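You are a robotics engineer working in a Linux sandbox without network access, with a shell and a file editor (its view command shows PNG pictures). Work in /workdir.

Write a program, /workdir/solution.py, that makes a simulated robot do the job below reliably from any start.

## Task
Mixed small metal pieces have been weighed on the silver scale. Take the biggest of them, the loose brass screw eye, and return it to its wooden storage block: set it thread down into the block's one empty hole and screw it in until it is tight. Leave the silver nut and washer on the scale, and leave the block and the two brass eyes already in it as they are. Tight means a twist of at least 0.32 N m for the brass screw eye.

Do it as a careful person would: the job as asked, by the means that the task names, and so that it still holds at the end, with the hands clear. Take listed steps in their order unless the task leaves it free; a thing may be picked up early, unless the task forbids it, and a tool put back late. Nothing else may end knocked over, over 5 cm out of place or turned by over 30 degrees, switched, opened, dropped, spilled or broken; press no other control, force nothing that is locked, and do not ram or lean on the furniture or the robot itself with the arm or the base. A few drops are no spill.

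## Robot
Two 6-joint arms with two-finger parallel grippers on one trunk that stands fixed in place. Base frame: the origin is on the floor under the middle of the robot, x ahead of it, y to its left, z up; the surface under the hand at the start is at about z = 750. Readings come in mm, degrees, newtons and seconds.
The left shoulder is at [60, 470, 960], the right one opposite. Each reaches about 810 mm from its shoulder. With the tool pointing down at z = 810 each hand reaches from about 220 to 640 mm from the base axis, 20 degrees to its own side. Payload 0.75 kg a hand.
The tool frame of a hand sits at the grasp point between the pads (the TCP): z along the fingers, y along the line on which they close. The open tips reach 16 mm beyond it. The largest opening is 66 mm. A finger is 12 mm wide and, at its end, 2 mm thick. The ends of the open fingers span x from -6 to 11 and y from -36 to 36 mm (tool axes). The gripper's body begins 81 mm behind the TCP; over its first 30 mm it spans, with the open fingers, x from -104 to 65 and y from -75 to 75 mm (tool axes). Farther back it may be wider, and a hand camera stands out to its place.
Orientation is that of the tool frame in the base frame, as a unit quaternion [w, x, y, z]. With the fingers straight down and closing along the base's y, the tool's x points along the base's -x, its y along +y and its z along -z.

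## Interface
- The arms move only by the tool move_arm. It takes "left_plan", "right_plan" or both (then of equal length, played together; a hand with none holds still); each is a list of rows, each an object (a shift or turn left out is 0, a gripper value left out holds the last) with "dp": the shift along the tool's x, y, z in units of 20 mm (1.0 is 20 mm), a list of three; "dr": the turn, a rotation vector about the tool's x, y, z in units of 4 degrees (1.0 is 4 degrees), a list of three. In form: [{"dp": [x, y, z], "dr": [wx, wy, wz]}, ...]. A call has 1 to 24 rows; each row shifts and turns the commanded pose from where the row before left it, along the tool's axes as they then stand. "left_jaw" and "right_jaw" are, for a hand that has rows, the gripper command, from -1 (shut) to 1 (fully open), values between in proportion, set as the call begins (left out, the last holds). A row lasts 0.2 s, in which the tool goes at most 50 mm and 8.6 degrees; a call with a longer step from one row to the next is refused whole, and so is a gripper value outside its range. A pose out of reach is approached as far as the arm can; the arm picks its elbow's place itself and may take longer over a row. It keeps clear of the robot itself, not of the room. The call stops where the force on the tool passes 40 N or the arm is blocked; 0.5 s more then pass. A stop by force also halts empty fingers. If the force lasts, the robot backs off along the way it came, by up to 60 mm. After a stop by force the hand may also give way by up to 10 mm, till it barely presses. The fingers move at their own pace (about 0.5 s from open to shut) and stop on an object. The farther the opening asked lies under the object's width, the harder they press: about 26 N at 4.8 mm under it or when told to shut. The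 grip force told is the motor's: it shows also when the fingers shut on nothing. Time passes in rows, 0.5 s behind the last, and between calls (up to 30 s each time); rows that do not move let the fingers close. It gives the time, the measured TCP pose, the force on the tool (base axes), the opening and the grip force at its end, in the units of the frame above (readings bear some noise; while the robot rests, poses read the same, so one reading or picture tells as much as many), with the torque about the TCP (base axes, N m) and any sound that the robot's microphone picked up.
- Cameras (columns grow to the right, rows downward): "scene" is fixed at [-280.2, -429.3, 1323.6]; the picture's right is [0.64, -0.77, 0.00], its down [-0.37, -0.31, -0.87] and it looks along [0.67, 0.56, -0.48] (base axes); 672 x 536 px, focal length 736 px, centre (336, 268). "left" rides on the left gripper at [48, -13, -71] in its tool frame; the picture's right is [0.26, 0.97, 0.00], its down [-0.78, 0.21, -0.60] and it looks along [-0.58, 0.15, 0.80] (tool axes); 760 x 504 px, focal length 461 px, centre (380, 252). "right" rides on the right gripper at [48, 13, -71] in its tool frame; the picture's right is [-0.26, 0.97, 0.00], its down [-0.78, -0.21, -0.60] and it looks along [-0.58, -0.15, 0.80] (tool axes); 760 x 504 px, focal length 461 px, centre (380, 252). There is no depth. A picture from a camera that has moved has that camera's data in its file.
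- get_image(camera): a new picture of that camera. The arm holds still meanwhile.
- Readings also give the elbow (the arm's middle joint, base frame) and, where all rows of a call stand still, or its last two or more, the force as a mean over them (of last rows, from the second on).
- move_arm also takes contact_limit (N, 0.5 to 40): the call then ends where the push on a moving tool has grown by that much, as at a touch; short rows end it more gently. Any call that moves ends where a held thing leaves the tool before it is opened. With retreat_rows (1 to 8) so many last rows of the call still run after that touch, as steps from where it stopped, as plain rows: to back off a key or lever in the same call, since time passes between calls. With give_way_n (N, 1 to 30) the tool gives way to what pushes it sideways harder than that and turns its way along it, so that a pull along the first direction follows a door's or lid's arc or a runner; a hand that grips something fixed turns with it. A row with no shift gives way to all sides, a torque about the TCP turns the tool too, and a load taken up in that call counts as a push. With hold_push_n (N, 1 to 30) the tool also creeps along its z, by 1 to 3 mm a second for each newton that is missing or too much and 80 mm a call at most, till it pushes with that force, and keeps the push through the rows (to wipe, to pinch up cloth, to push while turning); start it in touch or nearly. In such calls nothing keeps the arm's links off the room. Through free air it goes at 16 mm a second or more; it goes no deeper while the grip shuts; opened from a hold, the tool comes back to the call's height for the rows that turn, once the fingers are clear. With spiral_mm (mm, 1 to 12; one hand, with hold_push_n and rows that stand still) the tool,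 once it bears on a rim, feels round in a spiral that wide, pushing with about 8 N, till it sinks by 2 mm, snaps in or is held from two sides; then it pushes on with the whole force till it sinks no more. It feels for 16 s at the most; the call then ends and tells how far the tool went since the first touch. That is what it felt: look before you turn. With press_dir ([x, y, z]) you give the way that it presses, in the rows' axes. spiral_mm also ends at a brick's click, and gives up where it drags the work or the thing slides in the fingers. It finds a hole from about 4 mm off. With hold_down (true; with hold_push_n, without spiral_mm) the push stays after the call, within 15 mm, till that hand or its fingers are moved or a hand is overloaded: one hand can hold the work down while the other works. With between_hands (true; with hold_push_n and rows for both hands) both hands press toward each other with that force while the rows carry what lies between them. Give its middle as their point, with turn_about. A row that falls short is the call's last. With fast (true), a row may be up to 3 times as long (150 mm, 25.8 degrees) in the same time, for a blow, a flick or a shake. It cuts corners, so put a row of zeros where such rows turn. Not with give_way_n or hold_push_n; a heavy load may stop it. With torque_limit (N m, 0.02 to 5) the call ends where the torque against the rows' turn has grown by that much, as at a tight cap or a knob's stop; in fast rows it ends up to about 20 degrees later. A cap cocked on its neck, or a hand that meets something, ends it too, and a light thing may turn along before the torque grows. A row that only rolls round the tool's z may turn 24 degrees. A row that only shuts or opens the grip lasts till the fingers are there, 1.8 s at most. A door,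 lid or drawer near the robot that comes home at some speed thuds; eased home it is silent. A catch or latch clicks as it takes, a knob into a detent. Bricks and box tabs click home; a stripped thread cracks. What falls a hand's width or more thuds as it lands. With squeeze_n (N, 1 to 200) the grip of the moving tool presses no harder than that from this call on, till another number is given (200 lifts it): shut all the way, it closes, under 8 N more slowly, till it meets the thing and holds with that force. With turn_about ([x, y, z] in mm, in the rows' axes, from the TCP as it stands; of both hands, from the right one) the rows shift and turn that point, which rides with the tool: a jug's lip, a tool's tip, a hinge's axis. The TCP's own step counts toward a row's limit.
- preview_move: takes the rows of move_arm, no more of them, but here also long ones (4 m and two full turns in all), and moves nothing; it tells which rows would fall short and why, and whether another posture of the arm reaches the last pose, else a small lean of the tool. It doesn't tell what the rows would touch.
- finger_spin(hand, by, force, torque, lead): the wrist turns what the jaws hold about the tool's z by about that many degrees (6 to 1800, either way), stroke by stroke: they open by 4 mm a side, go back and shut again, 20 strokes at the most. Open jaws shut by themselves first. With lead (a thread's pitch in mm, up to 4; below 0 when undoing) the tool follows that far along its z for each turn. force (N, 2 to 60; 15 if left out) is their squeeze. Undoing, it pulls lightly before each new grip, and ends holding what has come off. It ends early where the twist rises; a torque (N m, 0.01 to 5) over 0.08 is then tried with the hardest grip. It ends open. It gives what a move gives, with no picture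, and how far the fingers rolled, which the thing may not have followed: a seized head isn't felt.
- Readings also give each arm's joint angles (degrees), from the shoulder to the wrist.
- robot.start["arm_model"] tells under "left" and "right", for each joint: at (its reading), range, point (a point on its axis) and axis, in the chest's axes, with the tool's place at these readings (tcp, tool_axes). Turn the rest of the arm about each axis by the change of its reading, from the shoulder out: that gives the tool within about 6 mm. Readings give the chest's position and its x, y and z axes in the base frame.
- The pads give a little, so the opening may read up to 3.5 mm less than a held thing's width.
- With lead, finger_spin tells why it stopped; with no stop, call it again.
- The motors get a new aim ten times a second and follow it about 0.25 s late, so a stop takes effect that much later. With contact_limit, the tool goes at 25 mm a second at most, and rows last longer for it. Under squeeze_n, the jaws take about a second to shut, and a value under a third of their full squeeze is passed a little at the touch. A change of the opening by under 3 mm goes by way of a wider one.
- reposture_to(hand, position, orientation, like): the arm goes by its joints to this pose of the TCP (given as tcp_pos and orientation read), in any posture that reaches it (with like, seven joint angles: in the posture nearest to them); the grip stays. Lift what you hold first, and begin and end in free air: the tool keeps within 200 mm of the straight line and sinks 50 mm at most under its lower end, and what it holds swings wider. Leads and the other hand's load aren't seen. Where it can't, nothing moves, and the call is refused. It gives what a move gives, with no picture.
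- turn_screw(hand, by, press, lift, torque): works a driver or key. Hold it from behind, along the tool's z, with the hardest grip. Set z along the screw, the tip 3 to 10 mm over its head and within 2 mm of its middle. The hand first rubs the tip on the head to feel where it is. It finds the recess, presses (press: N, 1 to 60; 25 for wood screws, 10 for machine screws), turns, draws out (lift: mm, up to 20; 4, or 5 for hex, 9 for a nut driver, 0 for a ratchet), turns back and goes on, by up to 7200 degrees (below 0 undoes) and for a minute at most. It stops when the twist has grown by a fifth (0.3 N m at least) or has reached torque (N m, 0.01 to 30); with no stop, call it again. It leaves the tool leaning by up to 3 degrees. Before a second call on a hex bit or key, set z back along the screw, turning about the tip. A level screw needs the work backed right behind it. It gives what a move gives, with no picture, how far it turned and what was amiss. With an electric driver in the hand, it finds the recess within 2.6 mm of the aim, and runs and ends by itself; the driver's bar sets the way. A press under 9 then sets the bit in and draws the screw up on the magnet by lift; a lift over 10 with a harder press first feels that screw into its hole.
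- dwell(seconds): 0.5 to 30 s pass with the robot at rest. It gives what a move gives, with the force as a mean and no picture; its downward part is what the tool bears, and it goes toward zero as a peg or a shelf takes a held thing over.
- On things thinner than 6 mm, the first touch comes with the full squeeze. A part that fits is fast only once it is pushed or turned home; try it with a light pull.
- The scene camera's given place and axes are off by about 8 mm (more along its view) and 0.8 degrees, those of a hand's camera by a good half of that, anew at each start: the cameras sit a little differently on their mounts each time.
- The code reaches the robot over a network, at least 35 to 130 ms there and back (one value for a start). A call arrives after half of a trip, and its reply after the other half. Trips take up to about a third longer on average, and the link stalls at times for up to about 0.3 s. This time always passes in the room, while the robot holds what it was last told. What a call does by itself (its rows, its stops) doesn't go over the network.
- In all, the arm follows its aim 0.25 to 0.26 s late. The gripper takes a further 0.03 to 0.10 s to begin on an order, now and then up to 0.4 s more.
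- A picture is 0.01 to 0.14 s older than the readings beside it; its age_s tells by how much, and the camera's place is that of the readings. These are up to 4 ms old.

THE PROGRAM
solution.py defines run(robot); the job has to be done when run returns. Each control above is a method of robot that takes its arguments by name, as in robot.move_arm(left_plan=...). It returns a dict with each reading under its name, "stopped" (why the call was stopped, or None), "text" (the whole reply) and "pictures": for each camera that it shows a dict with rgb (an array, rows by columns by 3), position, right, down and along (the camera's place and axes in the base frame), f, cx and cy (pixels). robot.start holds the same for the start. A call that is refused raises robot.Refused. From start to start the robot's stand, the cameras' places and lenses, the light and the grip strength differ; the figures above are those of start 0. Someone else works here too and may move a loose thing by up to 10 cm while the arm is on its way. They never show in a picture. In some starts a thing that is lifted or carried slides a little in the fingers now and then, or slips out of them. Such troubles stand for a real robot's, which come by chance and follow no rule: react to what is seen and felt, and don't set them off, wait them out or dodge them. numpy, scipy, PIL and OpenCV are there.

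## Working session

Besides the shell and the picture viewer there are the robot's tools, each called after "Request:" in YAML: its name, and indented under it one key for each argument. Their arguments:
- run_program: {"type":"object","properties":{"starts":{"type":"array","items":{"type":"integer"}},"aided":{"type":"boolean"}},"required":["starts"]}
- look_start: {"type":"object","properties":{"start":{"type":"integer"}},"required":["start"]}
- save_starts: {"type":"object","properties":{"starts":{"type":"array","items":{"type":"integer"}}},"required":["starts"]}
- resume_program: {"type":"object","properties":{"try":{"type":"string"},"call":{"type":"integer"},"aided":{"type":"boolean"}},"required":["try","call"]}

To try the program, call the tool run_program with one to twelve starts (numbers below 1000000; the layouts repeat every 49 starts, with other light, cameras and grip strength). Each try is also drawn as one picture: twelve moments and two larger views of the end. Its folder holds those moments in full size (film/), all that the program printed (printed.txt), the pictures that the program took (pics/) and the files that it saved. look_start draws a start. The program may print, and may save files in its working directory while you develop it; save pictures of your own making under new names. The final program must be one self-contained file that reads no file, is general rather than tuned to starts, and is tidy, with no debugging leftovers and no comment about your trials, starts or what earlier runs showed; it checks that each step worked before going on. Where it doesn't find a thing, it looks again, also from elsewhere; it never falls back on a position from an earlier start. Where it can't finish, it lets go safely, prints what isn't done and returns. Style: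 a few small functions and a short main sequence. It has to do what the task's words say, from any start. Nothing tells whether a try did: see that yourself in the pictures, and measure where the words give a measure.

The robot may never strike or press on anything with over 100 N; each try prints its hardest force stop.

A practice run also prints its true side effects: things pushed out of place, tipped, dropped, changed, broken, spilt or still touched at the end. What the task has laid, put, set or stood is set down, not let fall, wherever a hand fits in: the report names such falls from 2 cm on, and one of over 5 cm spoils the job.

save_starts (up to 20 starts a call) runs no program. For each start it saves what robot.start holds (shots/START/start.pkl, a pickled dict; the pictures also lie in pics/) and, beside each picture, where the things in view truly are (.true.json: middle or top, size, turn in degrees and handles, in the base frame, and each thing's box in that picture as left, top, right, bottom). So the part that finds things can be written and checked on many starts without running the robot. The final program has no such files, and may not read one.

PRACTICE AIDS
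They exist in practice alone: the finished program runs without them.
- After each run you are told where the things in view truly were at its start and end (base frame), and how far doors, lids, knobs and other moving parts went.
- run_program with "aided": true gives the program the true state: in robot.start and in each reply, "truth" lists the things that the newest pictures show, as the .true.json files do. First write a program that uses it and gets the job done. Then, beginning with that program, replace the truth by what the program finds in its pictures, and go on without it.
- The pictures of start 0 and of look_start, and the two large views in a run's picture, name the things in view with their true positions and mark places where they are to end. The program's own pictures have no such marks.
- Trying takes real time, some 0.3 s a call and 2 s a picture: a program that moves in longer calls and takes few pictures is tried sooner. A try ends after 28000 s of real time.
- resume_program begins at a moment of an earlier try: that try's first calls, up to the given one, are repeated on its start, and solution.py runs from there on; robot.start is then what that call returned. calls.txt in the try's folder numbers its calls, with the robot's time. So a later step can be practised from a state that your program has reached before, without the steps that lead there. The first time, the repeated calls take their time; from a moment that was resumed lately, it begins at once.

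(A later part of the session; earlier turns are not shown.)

```bash
cd /workdir && cat see.py
```

```text
# ---------------------------------------------------------------- seeing

# Three edges of an open finger near its end (tool axes).
FINGER = np.array([[[13.75, 47.01, -10.0], [8.31, 36.43, 16.0]],
                   [[7.3, 33.36, 17.18], [-2.0, 33.16, 16.86]],
                   [[-2.0, 33.35, 16.0], [-14.99, 36.94, -20.0]]])
# An eye has its origin in the middle of the ring, y through the ring and z toward the tip.
WIRE, RING, FORK, TIP, PITCH, SEATED = 3.0, 13.0, 22.7, 69.0, 3.4, 35.0
# The block has its origin at the empty hole, x toward the two eyes and z up.
BLOCK_TOP, BLOCK_HEIGHT, HOLE, STANDING = np.array([[-40, -35], [160, -35], [160, 35], [-40, 35]]), 45.0, 2.3, (60, 120)


def eye_balls():
    """The eye as a chain of balls: x, y, z and radius."""
    arc = [(RING * np.sin(a), 0, RING * np.cos(a), WIRE) for a in np.radians(np.arange(55, 306, 5))]
    legs = [np.linspace(end, (0, 0, FORK, WIRE), 15)[1:] for end in (arc[0], arc[-1])]
    return np.vstack([arc, *legs, [(0, 0, z, min(WIRE, 0.33 * (TIP - z))) for z in np.arange(FORK + 1, TIP, 1.2)]])


EYE = eye_balls()
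STANDING_EYES = np.vstack([EYE[EYE[:, 2] < 32][:, [1, 0, 2, 3]] * [1, 1, -1, 1] + [x, 0, SEATED, 0] for x in STANDING])


def sample(image, uv):
    return map_coordinates(image, [uv[..., 1] - 0.5, uv[..., 0] - 0.5], order=1, mode='nearest')


def disc(radius):
    return cv2.getStructuringElement(cv2.MORPH_ELLIPSE, (2 * int(radius) + 1,) * 2)


def close(image):
    return cv2.morphologyEx(image, cv2.MORPH_CLOSE, disc(3))


class View:
    """A picture together with the pose of its camera."""

    def __init__(self, picture, p, R):
        self.rgb, self.f, self.centre, self.p, self.R = picture['rgb'], picture['f'], [picture['cx'], picture['cy']], p, R
        self.log = np.log(cv2.GaussianBlur(self.rgb.astype(np.float32), (0, 0), 0.8) + 8)
        self.light = self.log[..., :2].mean(2)
        self.yellow = self.light - self.log[..., 2]
        self.yellow -= np.median(self.yellow[300:][self.light[300:] <= np.percentile(self.light[300:], 30)])
        slope = np.sqrt(sum(cv2.Sobel(self.log, cv2.CV_32F, d, 1 - d) ** 2 for d in (0, 1)).mean(2)) / 8
        rough = cv2.dilate(cv2.erode(close(slope), disc(3)), disc(2))
        self.brass = np.clip(rough / 0.04 - 0.3, 0, 1) * np.clip(close(self.yellow) / 0.25 - 1, 0, 1)

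    def project(self, points, p=None, R=None):
        c = (points - (self.p if p is None else p)) @ (self.R if R is None else R)
        return self.centre + self.f * c[..., :2] / np.maximum(c[..., 2:], 1.0)

    def sees(self, uv):
        return np.all((uv > 4) & (uv < np.array(self.rgb.shape[1::-1]) - 4), axis=-1)

    def flatten(self, feature, p, u, v, reach, size=1.0):
        """The feature on the plane through p along u (columns) and v (rows), in cells of that size."""
        g = np.arange(-reach + size / 2, reach, size)
        uv = (self.project(p + g[None, :, None] * u + g[:, None, None] * v) - 0.5).astype(np.float32)
        return cv2.remap(feature, uv[..., 0], uv[..., 1], cv2.INTER_LINEAR), g


def fit_mount(picture, p0, R0):
    """The camera's pose in tool axes, from the outline of the open fingers, and how far the outline is missed."""
    view = View(picture, p0, R0)
    value = picture['rgb'].max(2).astype(np.float32)
    level = np.log(cv2.GaussianBlur(value, (0, 0), 1.5) + 10)
    shifts = np.stack(np.meshgrid(*[np.arange(-70, 71, 2)] * 2), -1).reshape(-1, 1, 2)
    s, found = np.arange(-8, 8.1, 0.25), []
    for sign in (-1, 1):
        edges = FINGER * [1, sign, 1]
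        ends = view.project(edges)
        uv = np.linspace(ends[:, 0], ends[:, 1], 20)[3:-3].reshape(-1, 2)
        normal = np.tile([unit((b - a)[::-1] * [-sign, sign]) for a, b in ends], (14, 1))
        contrast = sample(level, uv + 4 * normal + shifts) - sample(level, uv - 4 * normal + shifts)
        uv = uv + shifts[np.clip(contrast, -1, 0.8).mean(1).argmax()]
        rise = gaussian_filter1d(sample(value, uv[:, None] + normal[:, None] * s[:, None]), 4, order=1)
        found.append((np.tile(edges, (14, 1, 1)), uv + normal * s[rise.argmax(1), None]))
    edges, uv = (np.concatenate(part) for part in zip(*found))

    def misses(x):
        a, b = view.project(edges, p0 + x[:3], turn(np.radians(x[3:])) @ R0).transpose(1, 0, 2)
        across = (b - a)[:, ::-1] * [1, -1] / np.linalg.norm(b - a, axis=1)[:, None]
        return np.r_[((uv - a) * across).sum(1), x[:3] / 6, x[3:] / 0.4]

    fit = least_squares(misses, np.zeros(6), loss='soft_l1', f_scale=0.7)
    return p0 + fit.x[:3], turn(np.radians(fit.x[3:])) @ R0, np.percentile(np.abs(fit.fun[:-6]), 85)


def covered(points, balls, camera, margin):
    """Which points the balls hide, or stand behind, as seen from the camera."""
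    rays, to_balls = points - camera, balls[:, :3] - camera
    along = rays @ to_balls.T / np.linalg.norm(rays, axis=1)[:, None]
    return np.any((to_balls ** 2).sum(1) - along ** 2 < np.maximum(balls[:, 3] + margin, 0) ** 2, axis=1)


def silhouette(balls, camera):
    """Points and outward normals of the outline of a chain of balls."""
    rays = balls[:, :3] - camera
    rays /= np.linalg.norm(rays, axis=1)[:, None]
    u = np.cross(rays, frame(rays.mean(0), np.array([0.3, 0.5, 0.8]))[:, 0])
    u /= np.linalg.norm(u, axis=1)[:, None]
    normals = np.vstack([u * np.cos(a) + np.cross(rays, u) * np.sin(a) for a in np.radians(np.arange(0, 360, 12))])
    points = np.tile(balls[:, :3], (30, 1)) + normals * np.tile(balls[:, 3:], (30, 1))
    keep = np.flatnonzero(~covered(points, balls, camera, -0.05))
    keep = keep[np.unique(np.round(points[keep] / 1.5), axis=0, return_index=True)[1]]
    return points[keep], normals[keep]


def find_edges(view, feature, points, normals, span, width=1):
    """Looks along each normal for the place where the feature falls; gives it, the normal in the picture and the fall."""
    uv = view.project(points)
    normal = view.project(points + 0.1 * normals) - uv
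    normal /= np.linalg.norm(normal, axis=1)[:, None]
    s = np.arange(-span - 3, span + 3.1, 0.25)
    line = uv[:, None] + normal[:, None] * s[:, None]
    profile = np.mean([sample(feature, line + k * normal[:, None, ::-1] * [1, -1]) for k in np.linspace(-width, width, 3)], 0)
    fall = -16 * gaussian_filter1d(profile, 4, order=1, mode='nearest')
    best = (fall * np.exp(-0.5 * (s / span) ** 2) * (np.abs(s) <= span)).argmax(1)
    uv = uv + normal * s[best, None]
    return uv, normal, fall[np.arange(len(best)), best] * view.sees(uv)


def fit_pose(view, edges_of, pose, sigma, spans):
    """Fits a thing's pose to its edges; sigma tells how far the pose may be off, along and about its own axes.
    Gives the pose, and for each edge point how well it is met."""
    p0, R0 = pose
    moved = lambda x: (p0 + R0 @ x[:3], R0 @ turn(np.radians(x[3:6])))
    x = np.zeros(7)
    for span in spans:
        points, uv, normal, weight, swells = edges_of(*moved(x), span)

        def misses(x):
            p, R = moved(x)
            return ((view.project(p + points @ R.T) - uv) * normal).sum(1) + x[6] * swells

        def costs(x):
            miss = misses(x)
            return np.r_[weight * miss / (1 + (miss / (0.3 * span)) ** 2) ** 0.4, 2 * x / np.r_[sigma, 0.3]]

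        x = least_squares(costs, x, max_nfev=12).x
    return moved(x), np.minimum(weight, 1) * (np.abs(misses(x)) < 1.5), points


def fit_eye(view, pose, sigma, upto=TIP, spans=(10, 6, 4, 3)):
    """The eye's pose and the share of its outline that is seen there."""
    def edges_of(p, R, span):
        points, normals = silhouette(EYE, (view.p - p) @ R)
        points, normals = points[points[:, 2] < upto], normals[points[:, 2] < upto]
        uv, normal, fall = find_edges(view, view.yellow + 0.4 * view.brass, p + points @ R.T, normals @ R.T, span)
        return points, uv, normal, np.clip(fall / 0.2 - 0.2, 0, 1), 1.0

    pose, met, _ = fit_pose(view, edges_of, pose, sigma, spans)
    return pose, met.mean()


def eye_pattern(degrees, upto):
    """The eye from above in cells of 1 mm, turned by that much: plus on the wire and minus beside it."""
    wire, beside = np.zeros((2, 400, 400), np.float32)
    for x, _, z, r in EYE[EYE[:, 2] < upto]:
        at = np.round(200 + 4 * rot(Z, degrees)[:2, :2] @ [z - (upto - 16) / 2, x]).astype(int).tolist()
        cv2.circle(wire, at, int(4 * r), 1, -1)
        cv2.circle(beside, at, int(4 * r) + 22, 1, -1)
    beside -= wire
    return 16 * cv2.resize(wire / wire.sum() - beside / beside.sum(), (100, 100), interpolation=cv2.INTER_AREA)


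def search_eye(view, pose, reach, angles=range(0, 360, 8), upto=TIP):
    """Looks for the eye in the plane of a ring with that pose. Gives the best pose and the share of its outline seen."""
    middle, R = (upto - 16) / 2, pose[1]
    p = pose[0] + middle * R[:, 2]
    flat, _ = view.flatten(view.brass, p, R[:, 2], R[:, 0], reach + 50)
    scores = np.array([cv2.matchTemplate(flat, eye_pattern(a, upto), cv2.TM_CCORR) for a in angles])
    best, fits = scores.max(0), []
    for _ in range(3):
        column, row = cv2.minMaxLoc(best)[3]
        cv2.circle(best, (column, row), 20, -1, -1)
        turned = R @ rot(Y, angles[scores[:, row, column].argmax()])
        guess = p + (column - reach) * R[:, 2] + (row - reach) * R[:, 0] - middle * turned[:, 2], turned
        fits.append(fit_eye(view, guess, (8, 8, 8, 5, 8, 5), upto))
        if fits[-1][1] > 0.8:
            break
    return max(fits, key=lambda fit: fit[1])


def search_held_eye(view, p, R):
    """Looks for the eye between the pads of a hand with that pose, where it may have slid and swung:
    first for the ring, then for the shank. Gives its pose and the weaker of the two scores."""
    def fall(feature, points, normals):
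        inside, outside = (sample(feature, view.project(points + k * normals)) for k in (-0.7, 0.7))
        return (inside - outside).mean(-1)

    camera = (view.p - p) @ R
    points, normals = silhouette(EYE, camera)
    ring = (points[:, 2] < 12) & (normals[:, 1] * np.sign(camera[1]) < 0.6)
    places = p + np.mgrid[-2:2.1, -1:1.1:0.5, -7:16].reshape(3, -1).T @ R.T
    rings = fall(view.brass + np.clip(view.yellow, 0, 1.3), places[:, None] + points[ring] @ R.T, normals[ring] @ R.T) / 2
    p, found = places[rings.argmax()], []
    for angle in np.arange(-9, 42, 0.7):
        points, normals = silhouette(EYE[EYE[:, 2] > 45], (view.p - p) @ R @ rot(Y, angle))
        end = (normals[:, 0] > 0.6) & (points[:, 2] > 54)
        for askew in np.arange(-5, 5.1, 0.4):
            turned = R @ rot(X, askew) @ rot(Y, angle)
            parts = [fall(view.brass, p + points[part] @ turned.T, normals[part] @ turned.T) for part in (end, points[:, 2] > 48)]
            found.append((np.mean(parts), turned))
    shank, R = max(found, key=lambda item: item[0])
    return (p, R), min(rings.max(), shank)


def block_rim():
    """Points along the rim of the block's top, and normals that point inward."""
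    corners = np.c_[BLOCK_TOP, np.zeros(4)]
    sides = [np.linspace(a, b, int(np.linalg.norm(b - a) / 2.5))[2:-2] for a, b in zip(corners, np.roll(corners, -1, 0))]
    return np.vstack(sides), np.vstack([np.tile(np.cross(Z, unit(side[-1] - side[0])), (len(side), 1)) for side in sides])


def fit_block(view, pose, sigma, spans, held=None):
    """The block's pose from its rim, its two eyes and the hole; and the share of each that is seen."""
    ring = np.array([rot(Z, a)[:, 0] for a in range(0, 360, 15)])
    fingers = ((view.yellow < 0.35) & (view.light < 4.4)).astype(np.uint8)
    clear = 1 - cv2.dilate(cv2.morphologyEx(fingers, cv2.MORPH_OPEN, disc(13)), disc(10))
    parts = []

    def edges_of(p, R, span):
        camera = (view.p - p) @ R
        parts.clear()
        for (points, normals), feature, full, most, width, swells in (
                (block_rim(), view.yellow - 0.5 * view.light, 0.08, 1, 3, 0),
                (silhouette(STANDING_EYES, camera), view.yellow, 0.4, 0.5, 1, 1),
                ((HOLE * ring, ring), -view.light, 0.25, 2, 0, 0)):
            world = p + points @ R.T
            uv = view.project(world)
            shown = view.sees(uv) & (sample(clear, uv) > 0.5)
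            if held is not None:
                shown &= ~covered(world, held, view.p, 1.2)
            if not swells:
                shown &= ~covered(points, STANDING_EYES, camera, 2.0)
            uv, normal, fall = find_edges(view, feature, world[shown], normals[shown] @ R.T, span, width)
            weight = np.clip(fall / full - 0.2, 0, most)
            parts.append((points[shown], uv, normal, weight, np.full(len(uv), swells)))
        return [np.concatenate(part) for part in zip(*parts)]

    pose, met, _ = fit_pose(view, edges_of, pose, sigma, spans)
    return pose, [(part > 0.3).sum() for part in np.split(met, np.cumsum([len(part[0]) for part in parts])[:-1])]


def search_block(view, p, reach, holes=()):
    """Looks for two brass rings in a row beside a dark spot, or beside a known hole. Gives a rough pose and a score."""
    flat, g = view.flatten(view.light, p, X, Y, reach, 0.5)
    around = cv2.erode(cv2.GaussianBlur(flat, (0, 0), 1), disc(10) - np.pad(disc(7), 3))
    spots = cv2.GaussianBlur(around - cv2.GaussianBlur(flat, (0, 0), 1.7), (0, 0), 1)
    holes, brass, found = list(holes), cv2.GaussianBlur(view.brass, (0, 0), 4), [(0, p, np.eye(3))]
    for _ in range(6):
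        _, depth, _, (column, row) = cv2.minMaxLoc(spots)
        cv2.circle(spots, (column, row), 20, -1, -1)
        if depth > 0.2:
            holes.append(p + [g[column], g[row], 0])
    for hole, angle, stretch in product(holes, range(0, 360, 2), (0.92, 1.0, 1.08)):
        R = rot(Z, angle)
        uv = view.project(hole + STANDING_EYES[:, :3] * [stretch, 1, 1] @ R.T)
        found.append((np.sqrt(sample(brass, uv) * view.sees(uv) + 1e-6).mean(), hole, R))
    score, *pose = max(found, key=lambda item: item[0])
    return pose, score
```

```bash
cd /workdir && cat job.py
```

```text
# ---------------------------------------------------------------- doing

TABLE, FINGERTIP, NECK = 750.0, 17.0, 35.0
TRAVEL, ATTEMPTS = TABLE + 185, 12
GLANCE = DOWN @ rot(Y, 24)
# Torques in N m: the twist that counts as tight, and what pressed fingertips roughly drag on the block.
TIGHT, DRAG = 0.32, 0.36


class Hand(Arm):
    """An arm with its camera, whose mount is taken from the picture that shows the open fingers best.
    It keeps the block's pose as last seen and as it was before the work, and the drags that it has felt."""

    def __init__(self, robot, side):
        super().__init__(robot, side)
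        self.outward, self.mount = (Y if side == 'left' else -Y), (None, None, np.inf)
        self.block, self.origin, self.drags = None, None, [DRAG] * 3
        self.calibrate(robot.start['pictures'][side])

    def calibrate(self, picture):
        axes = Rotation.from_matrix(np.column_stack([picture[k] for k in ('right', 'down', 'along')])).as_matrix()
        mount = fit_mount(picture, (picture['position'] - self.p) @ self.told, self.told.T @ axes)
        self.mount = min(self.mount, mount, key=lambda item: item[2])

    def look(self):
        picture = self.robot.get_image(camera=self.side)['pictures'][self.side]
        if self.width > 65 and self.mount[2] > 0.35:
            self.calibrate(picture)
        return View(picture, self.p + self.R @ self.mount[0], self.R @ self.mount[1])

    def look_at(self, point, distance):
        """Looks down at a point through the part of the picture that the fingers leave free."""
        for R in (GLANCE, rot(Z, 90 * self.outward[1]) @ GLANCE):
            p = point - R @ (self.mount[0] + self.mount[1] @ unit([0, -0.27, 1]) * distance)
            if self.route(self.q, p, R):
                self.go(p, R, 6)
                break
        return self.look()

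    def holds(self):
        return 2.5 < self.width < 9

    def let_go(self, way=None):
        """Opens a little, draws back that way or along the fingers, and opens fully."""
        if self.width < 60:
            self.jaws(max(self.width, 33))
            try:
                self.move((self.p + 55 * unit(-self.R[:, 2] if way is None else way), self.R), step=15)
            finally:
                self.jaws(66)

    def park(self):
        self.rise(TRAVEL)
        self.move((330 * X + 290 * self.outward + (TRAVEL + 40) * Z, DOWN))


def scan(hand):
    """Views of the hand's side of the table, each with the point that it is aimed at."""
    hand.rise(TRAVEL)
    for x, y, distance in ((330, 150, 360), (330, 20, 300), (330, 290, 300), (250, 150, 260), (420, 150, 260)):
        point = x * X + y * hand.outward + TABLE * Z
        yield hand.look_at(point, distance), point


def find_eye(hand):
    """The pose of the loose eye if it lies on this hand's side. A doubtful find gets a closer look."""
    for view, point in scan(hand):
        for height in (10, BLOCK_HEIGHT):
            eye, share = search_eye(view, (point + height * Z, frame(X, Y)), 200)
            if 0.5 < share < 0.7:
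                eye, share = search_eye(hand.look_at(eye[0], 230), (eye[0], frame(X, Y)), 90)
            if share > 0.62:
                return eye
    return None


def neck_grip(hand, eye):
    """The hand's pose with its fingertips on the ground on both sides of the lying eye's neck; None if out of reach."""
    for askew in (0, 12, -12):
        G = frame(-Z, -eye[1][:, 2]) @ rot(Z, askew)
        p = eye[0] + NECK * eye[1][:, 2] - 2.5 * G[:, 0] + (FINGERTIP - WIRE) * Z
        if hand.route(hand.q, p, G) and hand.route(hand.q, p + 90 * Z + 55 * G[:, 0], G):
            return p, G
    return None


def pick(hand, eye):
    """Takes the lying eye by its neck, closing in look by look."""
    grip = neck_grip(hand, eye)
    for up, back, reach in ((90, 55, 110), (45, 45, 40), (20, 27, 15)):
        hand.go(grip[0] + up * Z + back * grip[1][:, 0], grip[1], 3)
        eye, share = search_eye(hand.look(), (eye[0], frame(eye[1][:, 2] * [1, 1, 0], eye[1][:, 0] * [1, 1, 0])), reach)
        grip = neck_grip(hand, eye)
        if share < 0.62 or grip is None:
            raise Trouble('the loose eye is not where it was seen')
    p, G = grip
    hand.jaws(20)
    hand.go(p + 7 * Z, G)
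    hand.move((p - 3 * Z, G), step=4, touching=True)
    hand.rest(press=2)
    hand.jaws(0)
    hand.move((hand.p + 40 * Z, G), step=12)
    if not hand.holds():
        raise Trouble('the fingers missed the eye')


def put_down(hand, block, slant=0):
    """Lays the eye on the table beside the block, where both hands reach. An eye that hangs down needs a slant to swing flat."""
    spot, R = np.array([310, np.clip(block[0][1] + 115, -50, 50), TABLE]), DOWN @ rot(Y, -slant)
    way = [spot + height * Z + (height - 50) * np.sin(np.radians(slant)) * X for height in range(100, 10, -6)]
    hand.rise(TRAVEL)
    hand.move((np.r_[way[0][:2], TRAVEL], R))
    hand.go(way[0], R, 2)
    for p in way[1:]:
        hand.move((p, R), step=6, touching=True)
        if hand.p[2] > p[2] + 8:
            break
    hand.let_go(Z)


def hand_over(giver, taker):
    """The giver shows the ring, sloping up toward the taker, who pinches it flat from behind."""
    along, across = unit(giver.outward - Z), unit(giver.outward + Z)
    eye = 330 * X + 120 * giver.outward + (TABLE + 95) * Z, frame(along, X)
    G = frame(-across, -along)
    giver.rise(eye[0][2] + 20)
    giver.go(eye[0] + NECK * along - 2.5 * G[:, 0] + (FINGERTIP - WIRE) * across, G, 3)
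    taker.move((eye[0] - 110 * along + 30 * across, frame(along, across)))
    for back, up in ((45, 15), (25, 0)):
        along, across = eye[1][:, 2], eye[1][:, 1] * np.sign(eye[1][2, 1])
        taker.go(eye[0] - back * along + up * across, frame(along, across), 2)
        eye, share = search_eye(taker.look(), eye, 25, range(-16, 17, 4), upto=28)
        if share < 0.7:
            raise Trouble('the ring is not seen in the other hand')
    p, R = eye
    G = frame(R[:, 2], -R[:, 0] * np.sign(R[0, 0])) @ rot(Y, -6)
    taker.move((p - 45 * G[:, 2], taker.R), (p - 45 * G[:, 2], G))
    taker.go(p - 22 * G[:, 2], G, 2)
    taker.jaws(30)
    taker.go(p, G, step=10)
    taker.jaws(0)
    if not taker.holds():
        raise Trouble('the ring was missed at the hand-over')
    giver.let_go(Z + 0.4 * giver.outward)
    giver.park()


def fetch(left, right):
    """Brings the loose eye into the right hand by way of the left. From beyond the left's reach it is first laid nearer."""
    right.park()
    for hand in (left, right, left):
        eye = find_eye(hand)
        if eye and neck_grip(hand, eye):
            pick(hand, eye)
            if hand is left:
                return hand_over(left, right)
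            put_down(right, right.block)
        hand.park()
    raise Trouble('the loose eye is not found within reach')


def find_block(hand):
    """Finds the block anew, ending with a close look, and levels the hand by its top."""
    hand.rise(TRAVEL)
    hand.lean, hint, views = np.eye(3), hand.block, scan(hand)
    for _ in range(12):
        if hint is None:
            view, point = next(views, (None, None))
            if view is None:
                break
            guess, score = search_block(view, point + BLOCK_HEIGHT * Z, 250)
            hint = guess if score > 0.55 else None
            continue
        hand.go(hint[0] + hint[1] @ [30, 0, 0] - 35 * X + 140 * Z, DOWN, 4)
        view = hand.look()
        guess, score = search_block(view, hint[0], 160, [hint[0]])
        if score > 0.55:
            block, (rim, rings, hole) = fit_block(view, guess, (15, 15, 15, 5, 5, 5), (20, 12, 8, 5, 3, 3))
            if rim > 60 and rings > 120:
                hand.lean = turn(swing(block[1][:, 2], Z))
                hand.block = hand.p + hand.lean @ (block[0] - hand.p), hand.lean @ block[1]
                hand.origin = hand.origin or hand.block
                return
        hint = guess if score > 0.55 and np.linalg.norm(guess[0] - hint[0]) > 20 else None
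    raise Trouble('the block is not found')


def rolled(degrees):
    """The hand upright, that far into a stroke."""
    return DOWN @ rot(Z, degrees - 105)


def track_block(hand, view, eye, shift=0, tilt=0.3):
    """Follows the block from its last pose, seen past the eye with that pose. Tells whether the hole shows."""
    balls = np.c_[eye[0] + EYE[:, :3] @ eye[1].T, EYE[:, 3]]
    guess = hand.block[0] + shift, frame(Z, hand.block[1][:, 0])
    block, (rim, rings, hole) = fit_block(view, guess, (6, 6, 4, tilt, tilt, 4), (24, 12, 8, 5, 3, 3), balls)
    if rim + rings / 3 + hole < 30:
        raise Trouble('the block is not where it was seen')
    hand.block = block
    return hole >= 10


def line_up(hand):
    """Holds the eye upright with its tip close beside the hole. Gives the eye's pose in tool axes."""
    hand.go(hand.block[0] + (TIP + 35) * Z + rolled(0) @ [-10, 8, 0], rolled(0), 3)
    for leeway in range(6):
        view = hand.look()
        eye, score = search_held_eye(view, hand.p, hand.R)
        if score < 0.35 or not hand.holds():
            raise Trouble('the tip is not seen beyond the fingers')
        hole_shows = track_block(hand, view, eye)
        held = (eye[0] - hand.p) @ hand.R, hand.R.T @ eye[1]
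        R, tip = turn(swing(rolled(0) @ held[1][:, 2], -Z)) @ rolled(0), held[0] + TIP * held[1][:, 2]
        p = hand.block[0] - R @ (tip + 15 * unit(tip - hand.mount[0]) - 9 * Y)
        upright = -eye[1][2, 2] > np.cos(np.radians(3 + 0.6 * leeway))
        if hole_shows and upright and np.linalg.norm(p - hand.p) < 5 + 0.6 * leeway:
            return held
        hand.go(p, R, 1.5, step=10)
    raise Trouble('the tip does not settle over the hole')


def touch_down(hand, hole, tip):
    """Moves the tip along the camera's line of sight until it stands on the hole. Gives the tip as felt, in tool axes."""
    R, aside = hand.R, np.zeros(3)
    sight = R @ unit(tip - hand.mount[0])
    hand.go(hole - R @ tip - 10 * sight, R, 0.7, step=4)
    for depth in np.arange(-7, 12, 2.0):
        p = hole - R @ tip + depth * sight
        hand.move((p - aside, R), step=2, touching=True)
        reached = p + sight * (hand.p[2] - p[2]) / sight[2]
        if reached[2] - p[2] > 2.2:
            break
        aside += 0.7 * (hand.p - reached)
    return R.T @ (hole - reached), R


def start_thread(hand):
    """Sets the tip on the hole and gives half a turn. Halfway, a light pull must take the block along."""
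    held = line_up(hand)
    hole, hand.origin = hand.block[0], hand.block
    tip, R = touch_down(hand, hole, held[0] + TIP * held[1][:, 2])

    def poses(angles, lift):
        return [(hole - rot(-Z, a) @ R @ tip + (lift - PITCH * a / 360) * Z, rot(-Z, a) @ R) for a in angles]

    try:
        hand.move(*poses(range(0, 91, 15), -2.5), touching=True)
        (p, halfway), = poses([90], 0)
        places = []
        for pull in ([0, 0, 0], [3, 5, 6]):
            before = hand.p
            hand.move((p + pull, halfway), step=3, touching=True)
            eye = hand.p + hand.R @ held[0], hand.R @ held[1]
            track_block(hand, hand.look(), eye, len(places) * (hand.p - before), 1.0)
            places.append(hand.block[0] - hand.p)
        if np.linalg.norm(places[1] - places[0]) > 3.5:
            raise Trouble('the thread did not take')
        hand.move(*poses([90], 0), step=3, touching=True)
        hand.move(*poses(range(90, 181, 15), 0), touching=True)
    except Trouble:
        hand.move(*poses(range(90, -61, -15), 1), touching=True)
        raise
    finally:
        hand.block = hole, hand.block[1]
    return inspect(hand, TIP - PITCH / 2), 0


def inspect(hand, height):
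    """Lets go of the ring after a stroke and looks at its face. Gives its height, as counted or as seen if that is less."""
    hand.jaws(46)
    p = hand.block[0] + height * Z
    hand.move((p, rolled(180)), (p + rolled(90) @ [10, 0, -25], rolled(90)))
    view = hand.look()
    track_block(hand, view, (p, rolled(180)))
    hole = hand.block[0]
    eye, share = fit_eye(view, (hole + height * Z, rolled(180)), (2, 2, 3, 0.5, 0.5, 5), upto=30)
    if share < 0.5 or eye[0][2] - hole[2] > height + 3:
        raise Trouble('the eye is not seen going into the hole')
    return min(height, eye[0][2] - hole[2] + 1.5)


def grip_ring(hand, p, roll):
    if hand.width > 50:
        hand.jaws(36)
    hand.move((np.r_[p[:2], hand.p[2] - 10], rolled(roll)))
    hand.go(p, rolled(roll), 0.8, step=10)
    hand.jaws(0)
    if not hand.holds():
        raise Trouble('the fingers missed the ring')


def tighten(hand, start):
    """A stroke with the fingertips pressing the loose block down. Gives the twist beyond their drag if the eye seats."""
    p, press = hand.block[0] + FINGERTIP * Z, 14.0
    grip_ring(hand, p + 3 * Z, start)
    hand.move((p, rolled(start)), step=1, touching=True, press=press)
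    press += np.clip(32 - hand.force[2], 0, 16)
    hand.move((p - Z, rolled(start)), touching=True, press=press)
    roll, twists, twist = start, [], 0
    while (roll < 180 or twists) and len(twists) < 9 and twist < 1.45 * TIGHT:
        roll += 3 if twists else 5
        hand.move((p - Z, rolled(roll)), touching=True, press=press)
        rise = hand.torque[2] - max(np.median(hand.drags), 0.2)
        twists = twists + [rise] if rise > (0.12 if twists else 0.24) else []
        twist = max(twist, sum(twists[-3:]) / 3) if twists else 0
        if not twists and roll > start + 24:
            hand.drags.append(hand.torque[2])
    hand.move((p + Z, rolled(roll - 8 * bool(twists))), step=1, touching=True)
    return twist


def screw_in(hand, height, roll):
    """Turns the standing eye in, half turn by half turn, until it is tight. Ends with open fingers."""
    try:
        for _ in range(26):
            p, advance = hand.block[0] + height * Z, PITCH * (180 - roll) / 360
            if height - advance > SEATED + PITCH / 4:
                grip_ring(hand, p, roll)
                way = np.r_[np.clip((hand.origin[0] - p)[:2] / 2, -2.5, 2.5), -advance]
                hand.move(*[(p + k * way, rolled(roll + k * (180 - roll))) for k in (0.5, 1)], touching=True)
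            elif twist := tighten(hand, roll):
                if twist > 1.15 * TIGHT:
                    return twist
                break
            height, roll = inspect(hand, max(height - advance, SEATED)), 0
        raise Trouble('the eye is not tight yet')
    finally:
        hand.let_go()


def survey(hand):
    """Looks at the block from above. Gives the height and roll of an eye that stands in the hole, or None."""
    find_block(hand)
    view, hole = hand.look(), hand.block[0]
    brass = lambda p, R: sample(view.brass, view.project(p + EYE[EYE[:, 2] < 30, :3] @ R.T)).mean()
    guesses = [(hole + height * Z, rolled(roll)) for height in np.arange(SEATED, TIP, 2) for roll in range(-90, 90, 6)]
    (p, R), share = fit_eye(view, max(guesses, key=lambda pose: brass(*pose)), (1, 1, 3, 0.5, 0.5, 5), upto=30)
    return (p[2] - hole[2] - 1, np.degrees(rotvec(rolled(0).T @ R)[2])) if share > 0.6 else None


def straighten(hand):
    """Surveys the block, and turns it back by the seated eye if that has taken it along. Gives what the survey gives."""
    for _ in range(3):
        ring = survey(hand)
        if ring is None or ring[0] > SEATED + 2:
            break
        turned = np.degrees(swing(hand.block[1][:, 0], hand.origin[1][:, 0])[2])
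        if abs(turned) < 15:
            break
        p, roll = hand.block[0] + SEATED * Z, ring[1] % 180
        try:
            grip_ring(hand, p, roll)
            hand.move((p + Z, rolled(roll - turned)), touching=True)
        finally:
            hand.let_go()
    return ring


def regroup(left, right, keep=False):
    """Brings the hands clear and lays down what they hold. The right hand may keep an eye that it alone holds."""
    for hand in (left, right):
        hand.play([STILL] * 2)
    if left.holds() or not right.holds():
        right.let_go()
        right.park()
    for hand in (left, right):
        if hand is right and hand.holds() and keep:
            return
        if hand.holds():
            put_down(hand, right.block, slant=35 if hand is right else 0)
        hand.let_go()
        hand.park()


def run(robot):
    left, right = Hand(robot, 'left'), Hand(robot, 'right')
    fetched = 0
    for attempt in range(ATTEMPTS):
        try:
            regroup(left, right, keep=attempt < fetched + 3)
            ring = None if right.holds() else straighten(right)
            if ring is None:
                if not right.holds():
                    fetched = attempt
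                    fetch(left, right)
                find_block(right)
                ring = start_thread(right)
            twist = screw_in(right, *ring)
            ring = straighten(right)
            if ring is None or ring[0] > SEATED + 2:
                raise Trouble('the eye is not seen seated')
            print(f'The eye is screwed in with about {twist:.2f} N m.')
            break
        except Trouble as trouble:
            print(f'Attempt {attempt + 1} broke off: {trouble}.')
    else:
        print('Not done: the eye is not screwed tight into the block.')
    try:
        regroup(left, right)
    except Trouble as trouble:
        print(f'Not done: the hands are not clear, since {trouble}.')
```

```bash
cd /workdir && cat dbg.py && cat mk.sh && cat ld.py && cat sm.sh && cat pk.py && cat exp17.py && ls runs | tail -15
```

```text
import pickle, time
np.set_printoptions(linewidth=220, suppress=True, precision=1)
_print=print; _out=open('dbg.txt','w'); N=[0]; TR=[None]; PR=[]; VERB=[0]
def flush():
    if PR: _print('   pressed',' '.join(PR),file=_out,flush=True); PR.clear()
def print(*a): say('|',*a)
def say(*a): flush(); _print(*a,file=_out,flush=True)
def short(r):
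    return ' '.join(f"{'B' if 'block' in t['name'] else 'E'}{[int(c) for c in t['centre']]}y{t.get('yaw')}t{t.get('tilt')}".replace(' ','') for t in r.get('truth') or [] if 'block' in t['name'] or ('brass' in t['name'] and not OTHER(t,r)))
def OTHER(t,r):
    b=[x for x in r['truth'] if 'block' in x['name']]
    if not b: return abs(t['centre'][2]-804)<1 and t['tilt']==0
    a=np.radians(b[0]['yaw']); d=np.array(t['centre'][:2])-b[0]['centre'][:2]; u=np.array([np.cos(a),np.sin(a)])
    return abs(t['centre'][2]-805)<4 and min(np.linalg.norm(d),np.linalg.norm(d-60*u))<6
class Spy:
    def __init__(s,robot): s.r=robot; s.start=robot.start; s.Refused=robot.Refused
    def get_image(s,**k):
        r=s.r.get_image(**k); s.pic=r['pictures'][k['camera']]; TR[0]=r.get('truth'); s.t=short(r); return r
    def move_arm(s,**k):
        try: r=s.r.move_arm(**k)
        except s.Refused as e: say('REFUSED',e); raise
        s.last=r
        if r['stopped']: say('STOPPED',r['stopped'],r['text'][:200].replace('\n',' '))
        snd=[l for l in r['text'].split('\n') if 'ound' in l or 'heard' in l]
        if snd: say('SOUND',snd)
        return r
_look=Hand.look
def look(self):
    v=_look(self); N[0]+=1
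    pickle.dump(dict(pic=self.robot.pic,p=self.p,told=self.told,lean=self.lean,width=self.width,truth=TR[0],side=self.side,mount=self.mount,block=self.block),open(f'v{N[0]}.pkl','wb'))
    say(f'v{N[0]}',self.side[0],self.p.round(),'w',self.width,'m',round(self.mount[2],2),self.robot.t)
    return v
Hand.look=look
def show(x):
    if isinstance(x,(tuple,list)) and len(x)==2 and np.shape(x[1])==(3,3): return f'[{x[0]} z{np.round(100*x[1][:,2]).astype(int)} x{np.round(100*x[1][:,0]).astype(int)}]'
    if isinstance(x,(tuple,list)): return '('+', '.join(show(i) for i in x)+')'
    if isinstance(x,(float,np.floating)): return f'{x:.2f}'
    return str(x)
def spy(name,enter=False):
    f=globals()[name]
    def g(*a,**k):
        if enter: say('>>',name)
        r=f(*a,**k)
        if r is not None or name=='survey': say('   ',name,show(r))
        return r
    globals()[name]=g
for n in ('search_eye','search_held_eye','search_block','fit_block','inspect','survey','tighten'): spy(n)
for n in ('pick','put_down','hand_over','start_thread','regroup'): spy(n,True)
_fit_eye=fit_eye
def fit_eye(view,pose,sigma,upto=TIP,spans=(10,6,4,3)):
    r=_fit_eye(view,pose,sigma,upto,spans)
    if upto==30: say('    ring',show(r))
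    return r
_move=Arm.move
def move(self,*poses,**k):
    try: _move(self,*poses,**k)
    finally:
        p,R=poses[-1]
        if k.get('press',0)>5:
            if len(PR)<2: PR.append(f"[P{k['press']:.0f} F{self.force[2]:.0f} dz{self.p[2]-p[2]:.1f} q{np.degrees(self.q[5]):.0f} w{self.width}]")
            else: PR.append(f"{100*self.torque[2]:.0f}"+(f"/F{self.force[2]:.0f}w{self.width}" if self.torque[2]>0.6 or len(PR)%12==0 else ''))
        elif k.get('touching') or VERB[0]: say('     ',self.side[0],'T' if k.get('touching') else 'm',np.round(p,1),'err',self.p-p,np.degrees(rotvec(self.R@R.T)).round(1),'F',self.force.round(),'tz',self.torque[2],'w',self.width,'q6',round(np.degrees(self.q[5])))
Arm.move=move
_jaws=Arm.jaws
def jaws(self,o):
    try: _jaws(self,o)
    finally:
        if o==0: say('      shut',self.side[0],self.width,self.p,self.force)
Arm.jaws=jaws
_run=run
def run(robot):
    try: _run(Spy(robot))
    except Exception:
        import traceback; say('CRASH',traceback.format_exc())
    flush()
cat core.py see.py job.py > final.py && python3 chk.py final.py; cat core.py see.py job.py dbg.py $1 > solution.py && python3 chk.py
import pickle,glob,time,sys,os
exec(open('core.py').read()); exec(open('see.py' if os.path.exists('see.py') else 'vis.py').read())
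np.set_printoptions(linewidth=220, suppress=True, precision=2)
def load(n):
    d=pickle.load(open(f'runs/{n}.pkl','rb')); pic=d['pic']; m=d['mount']
    if m is None: m=fit_mount(pic,d['told'].T@(pic['position']-d['p']),d['told'].T@given_axes(pic))
    R=d['lean']@d['told']
    return View(pic,d['p']+R@m[0],R@m[1]),d
def grid(ims,cols,sc=1,name='v/m.png'):
    ims=[np.dstack([i]*3) if i.ndim==2 else i for i in ims]; ims=[np.clip(i*255,0,255).astype('u1') if i.dtype!=np.uint8 else i for i in ims]
    while len(ims)%cols: ims.append(ims[0]*0)
    W=np.vstack([np.hstack(ims[i:i+cols]) for i in range(0,len(ims),cols)])
    cv2.imwrite(name,cv2.resize(W,None,fx=sc,fy=sc,interpolation=cv2.INTER_AREA)[...,::-1])
def dots(im,v,pts,col=(255,0,255),r=14):
    for u in v.project(pts):
        if abs(u).max()<3000: cv2.circle(im,tuple(np.round((u-.5)*16).astype(int).tolist()),r,col,-1,cv2.LINE_AA,4)
def draw_eye(im,v,pose):
    p,R=pose; dots(im,v,p+silhouette(EYE,(v.p-p)@R)[0]@R.T,(0,0,255))
def draw_block(im,v,pose):
    p,R=pose; dots(im,v,p+np.vstack([block_rim()[0],silhouette(STANDING_EYES,(v.p-p)@R)[0],[0,0,0]])@R.T)
def true_eye(d):
    e=[t for t in d['truth'] if 'brass' in t['name'] and t['centre'][2]!=804]
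    return (e[0]['centre'],e[0]['yaw'],e[0]['tilt']) if e else None
def given_axes(picture):
    return Rotation.from_matrix(np.column_stack([picture[k] for k in ('right', 'down', 'along')])).as_matrix()
python3 lg.py $(ls runs | grep ^$1 | paste -sd,) | grep -v -E "survey None|tighten|screwed in" | sed -E 's/(pressed \[[^]]*\] \[P[0-9]+ F[0-9]+)[^]]*\]( [^ ]+){6}( [^ ]+ [^ ]+ [^ ]+).*(( [^ ]+){9})$/\1]\3 ..\4/; s/\[P14[^]]*\]//; s/\/F[0-9]+w[0-9.]+//g; s/ w [0-9.]+ m [0-9.]+//' | cut -c1-170
import sys,pickle,cv2,numpy as np,os
cols=int(sys.argv[1]); sc=float(os.environ.get('SC',.5)); ims=[]
for n in sys.argv[2:]:
    f='runs/'+n
    if os.path.exists(f+'.png'): im=cv2.imread(f+'.png')
    elif os.path.exists(f+'.pkl'): im=pickle.load(open(f+'.pkl','rb'))['pic']['rgb'][...,::-1]
    else: continue
    c=np.zeros((536,760,3),'u1'); c[:im.shape[0],:im.shape[1]]=im[:536,:760]; cv2.putText(c,n[-14:],(5,25),0,.8,(0,255,0),2); ims.append(c[:506])
while len(ims)%cols: ims.append(ims[0]*0)
W=np.vstack([np.hstack(ims[i:i+cols]) for i in range(0,len(ims),cols)])
cv2.imwrite('v/m.png',cv2.resize(W,None,fx=sc,fy=sc,interpolation=cv2.INTER_AREA))
_run2=run
def once(name,before,times=1,skip=0):
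    f=globals()[name]; n=[0]
    def g(*a,**k):
        n[0]+=1
        if skip<n[0]<=skip+times: say('|INJECT',name); before(*a)
        return f(*a,**k)
    globals()[name]=g
def run(robot):
    y=[t for t in robot.start['truth'] if 'block' in t['name']][0]['centre'][1]
    def fail(*a): raise Trouble('injected')
    if y>-140:
        f=screw_in
        def g(hand,*a):
            r=f(hand,*a); ring=survey(hand); p=hand.block[0]+SEATED*Z
            grip_ring(hand,p,ring[1]); hand.move((p+Z,rolled(ring[1]+28)),touching=True); hand.let_go(); say('|INJECT turn'); return r
        globals()['screw_in']=g
    elif y<-220:
        once('touch_down',fail,3); once('inspect',fail,1,18)
    _run2(robot)
030_start14
030_start15
031_start16
031_start17
031_start18
031_start19
031_start20
031_start21
031_start22
031_start23
031_start24
031_start25
032_start17
032_start27
032_start28
```

```bash
cd /workdir && ls runs/032_start17 | head -80 | tr '\n' ' '; SC=.5 python3 pk.py 3 032_start17/v34 032_start17/v35 032_start17/v36 032_start17/v37 032_start17/v38 032_start17/v39
```

```text
calls.txt dbg.txt film film.png pics printed.txt solution.py v1.pkl v10.pkl v100.pkl v101.pkl v102.pkl v103.pkl v104.pkl v105.pkl v106.pkl v107.pkl v11.pkl v12.pkl v13.pkl v14.pkl v15.pkl v16.pkl v17.pkl v18.pkl v19.pkl v2.pkl v20.pkl v21.pkl v22.pkl v23.pkl v24.pkl v25.pkl v26.pkl v27.pkl v28.pkl v29.pkl v3.pkl v30.pkl v31.pkl v32.pkl v33.pkl v34.pkl v35.pkl v36.pkl v37.pkl v38.pkl v39.pkl v4.pkl v40.pkl v41.pkl v42.pkl v43.pkl v44.pkl v45.pkl v46.pkl v47.pkl v48.pkl v49.pkl v5.pkl v50.pkl v51.pkl v52.pkl v53.pkl v54.pkl v55.pkl v56.pkl v57.pkl v58.pkl v59.pkl v6.pkl v60.pkl v61.pkl v62.pkl v63.pkl v64.pkl v65.pkl v66.pkl v67.pkl v68.pkl 
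```

View /workdir/v/m.png

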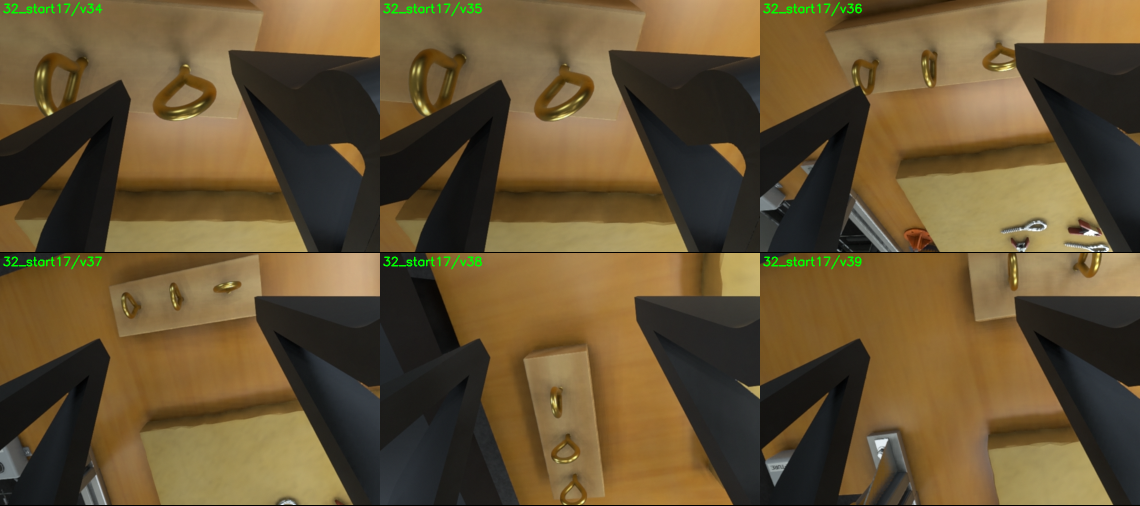

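```bash
cd /workdir && grep -n -A14 "^v35 " runs/032_start17/dbg.txt | cut -c1-200; grep -n -B1 -A4 "^v[4-9] \|^v10 " runs/032_start17/dbg.txt | grep -v "T \[" | cut -c1-200 | head -50
```

```text
174:v35 r [ 298. -115.  856.] w 45.9 m 0.28 B[310,-183,772]y-94.0t0 E[314,-124,805]y29.0t0
175-    fit_block ([[ 308.2 -113.6  797.9] z[  0   0 100] x[-11 -99   0]], (29, 137, 3))
176-    ring ([[ 308.5 -113.6  832.1] z[   0    1 -100] x[-46  89   1]], 0.97)
177-    inspect 35.00
178-      shut r 5.4 [ 308.  -114.6  816.9] [ 3.3  3.3 -1.9]
179-   pressed [P14 F19 dz1.1 q-55 w5.4] [P27 F29 dz0.4 q-55 w5.4] 13 20 21 37 58 70/F24w5.4 70/F23w5.2 82/F23w5.2 84/F24w5.3
180-      r T [ 308.2 -113.6  815.9] err [ 0.1 -0.8  1. ] [-0.1 -0.1 -0.1] F [-5. -6. -9.] tz -0.04 w 4.9 q6 -25
181-    tighten 0.49
182-v36 r [ 269. -142.  939.] w 66.0 m 0.28 B[309,-182,772]y-94.0t0 E[314,-123,804]y-3.0t0
183-    search_block ([[ 308.2 -113.6  797.9] z[  0   0 100] x[-17 -98   0]], 0.55)
184-    fit_block ([[ 301.8 -101.1  807.1] z[  9 -10  99] x[-10 -99  -9]], (105, 1, 8))
185-v37 r [ 355. -134. 1025.] w 66.0 m 0.28 B[309,-182,772]y-94.0t0 E[314,-123,804]y-3.0t0
186-    search_block ([[ 330. -150.  795.] z[  0   0 100] x[100   0   0]], 0)
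187-v38 r [344. -44. 961.] w 66.0 m 0.28 B[309,-182,772]y-94.0t0 E[314,-123,804]y-3.0t0
188-    search_block ([[330. -20. 795.] z[  0   0 100] x[100   0   0]], 0)
9-    survey None
10:v4 l [ 366.  124. 1013.] w 65.9 m 0.2 B[310,-180,772]y-90.0t0 E[330,141,771]y-95.0t90
11-    search_eye ([[329.9 117.8 762.1] z[  0 100   0] x[-100    0    0]], 0.91)
12->> pick
13:v5 l [329. 101. 863.] w 65.9 m 0.2 B[310,-180,772]y-90.0t0 E[330,141,771]y-95.0t90
14-    search_eye ([[329.8 119.  765.6] z[ -1 100   5] x[-100   -1   -2]], 0.96)
15:v6 l [330. 111. 826.] w 65.9 m 0.2 B[310,-180,772]y-90.0t0 E[330,141,771]y-95.0t90
16-    search_eye ([[330.2 118.3 767.2] z[  0 100   4] x[-100    0   -2]], 0.97)
17:v7 l [331. 129. 803.] w 65.9 m 0.2 B[310,-180,772]y-90.0t0 E[330,141,771]y-95.0t90
18-    search_eye ([[330.3 117.6 768.5] z[ -1 100   2] x[-100   -1   -3]], 0.93)
21-      shut l 5.1 [329.  155.3 783.9] [ 3.9 -5.4 -0.1]
22->> hand_over
23:v8 r [331.  99. 889.] w 66.0 m 0.28 B[310,-180,772]y-90.0t0 E[328,137,830]y-90.0t45
24-    search_eye ([[339.3 119.7 852.5] z[ 12  69 -71] x[ 99 -12   5]], 0.94)
25:v9 r [337. 102. 871.] w 66.0 m 0.28 B[310,-180,772]y-90.0t0 E[328,137,829]y-90.0t45
26-    search_eye ([[338.7 119.6 853.2] z[ 12  69 -72] x[ 99 -12   5]], 0.95)
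27-      shut r 5.5 [339.5 120.6 854.2] [0.2 1.9 0.4]
28:v10 r [ 265. -139.  937.] w 5.3 m 0.28 B[310,-180,772]y-90.0t0 E[267,-152,916]y-88.0t9
29-    search_block ([[301.2 -95.3 796.2] z[  0   0 100] x[  -7 -100    0]], 0.93)
30-    fit_block ([[300.2 -95.7 798.8] z[  0  -9 100] x[  -2 -100   -9]], (112, 131, 24))
31->> start_thread
32-v11 r [ 290. -102.  899.] w 5.3 m 0.28 B[310,-180,772]y-90.0t0 E[299,-119,876]y17.0t8
```

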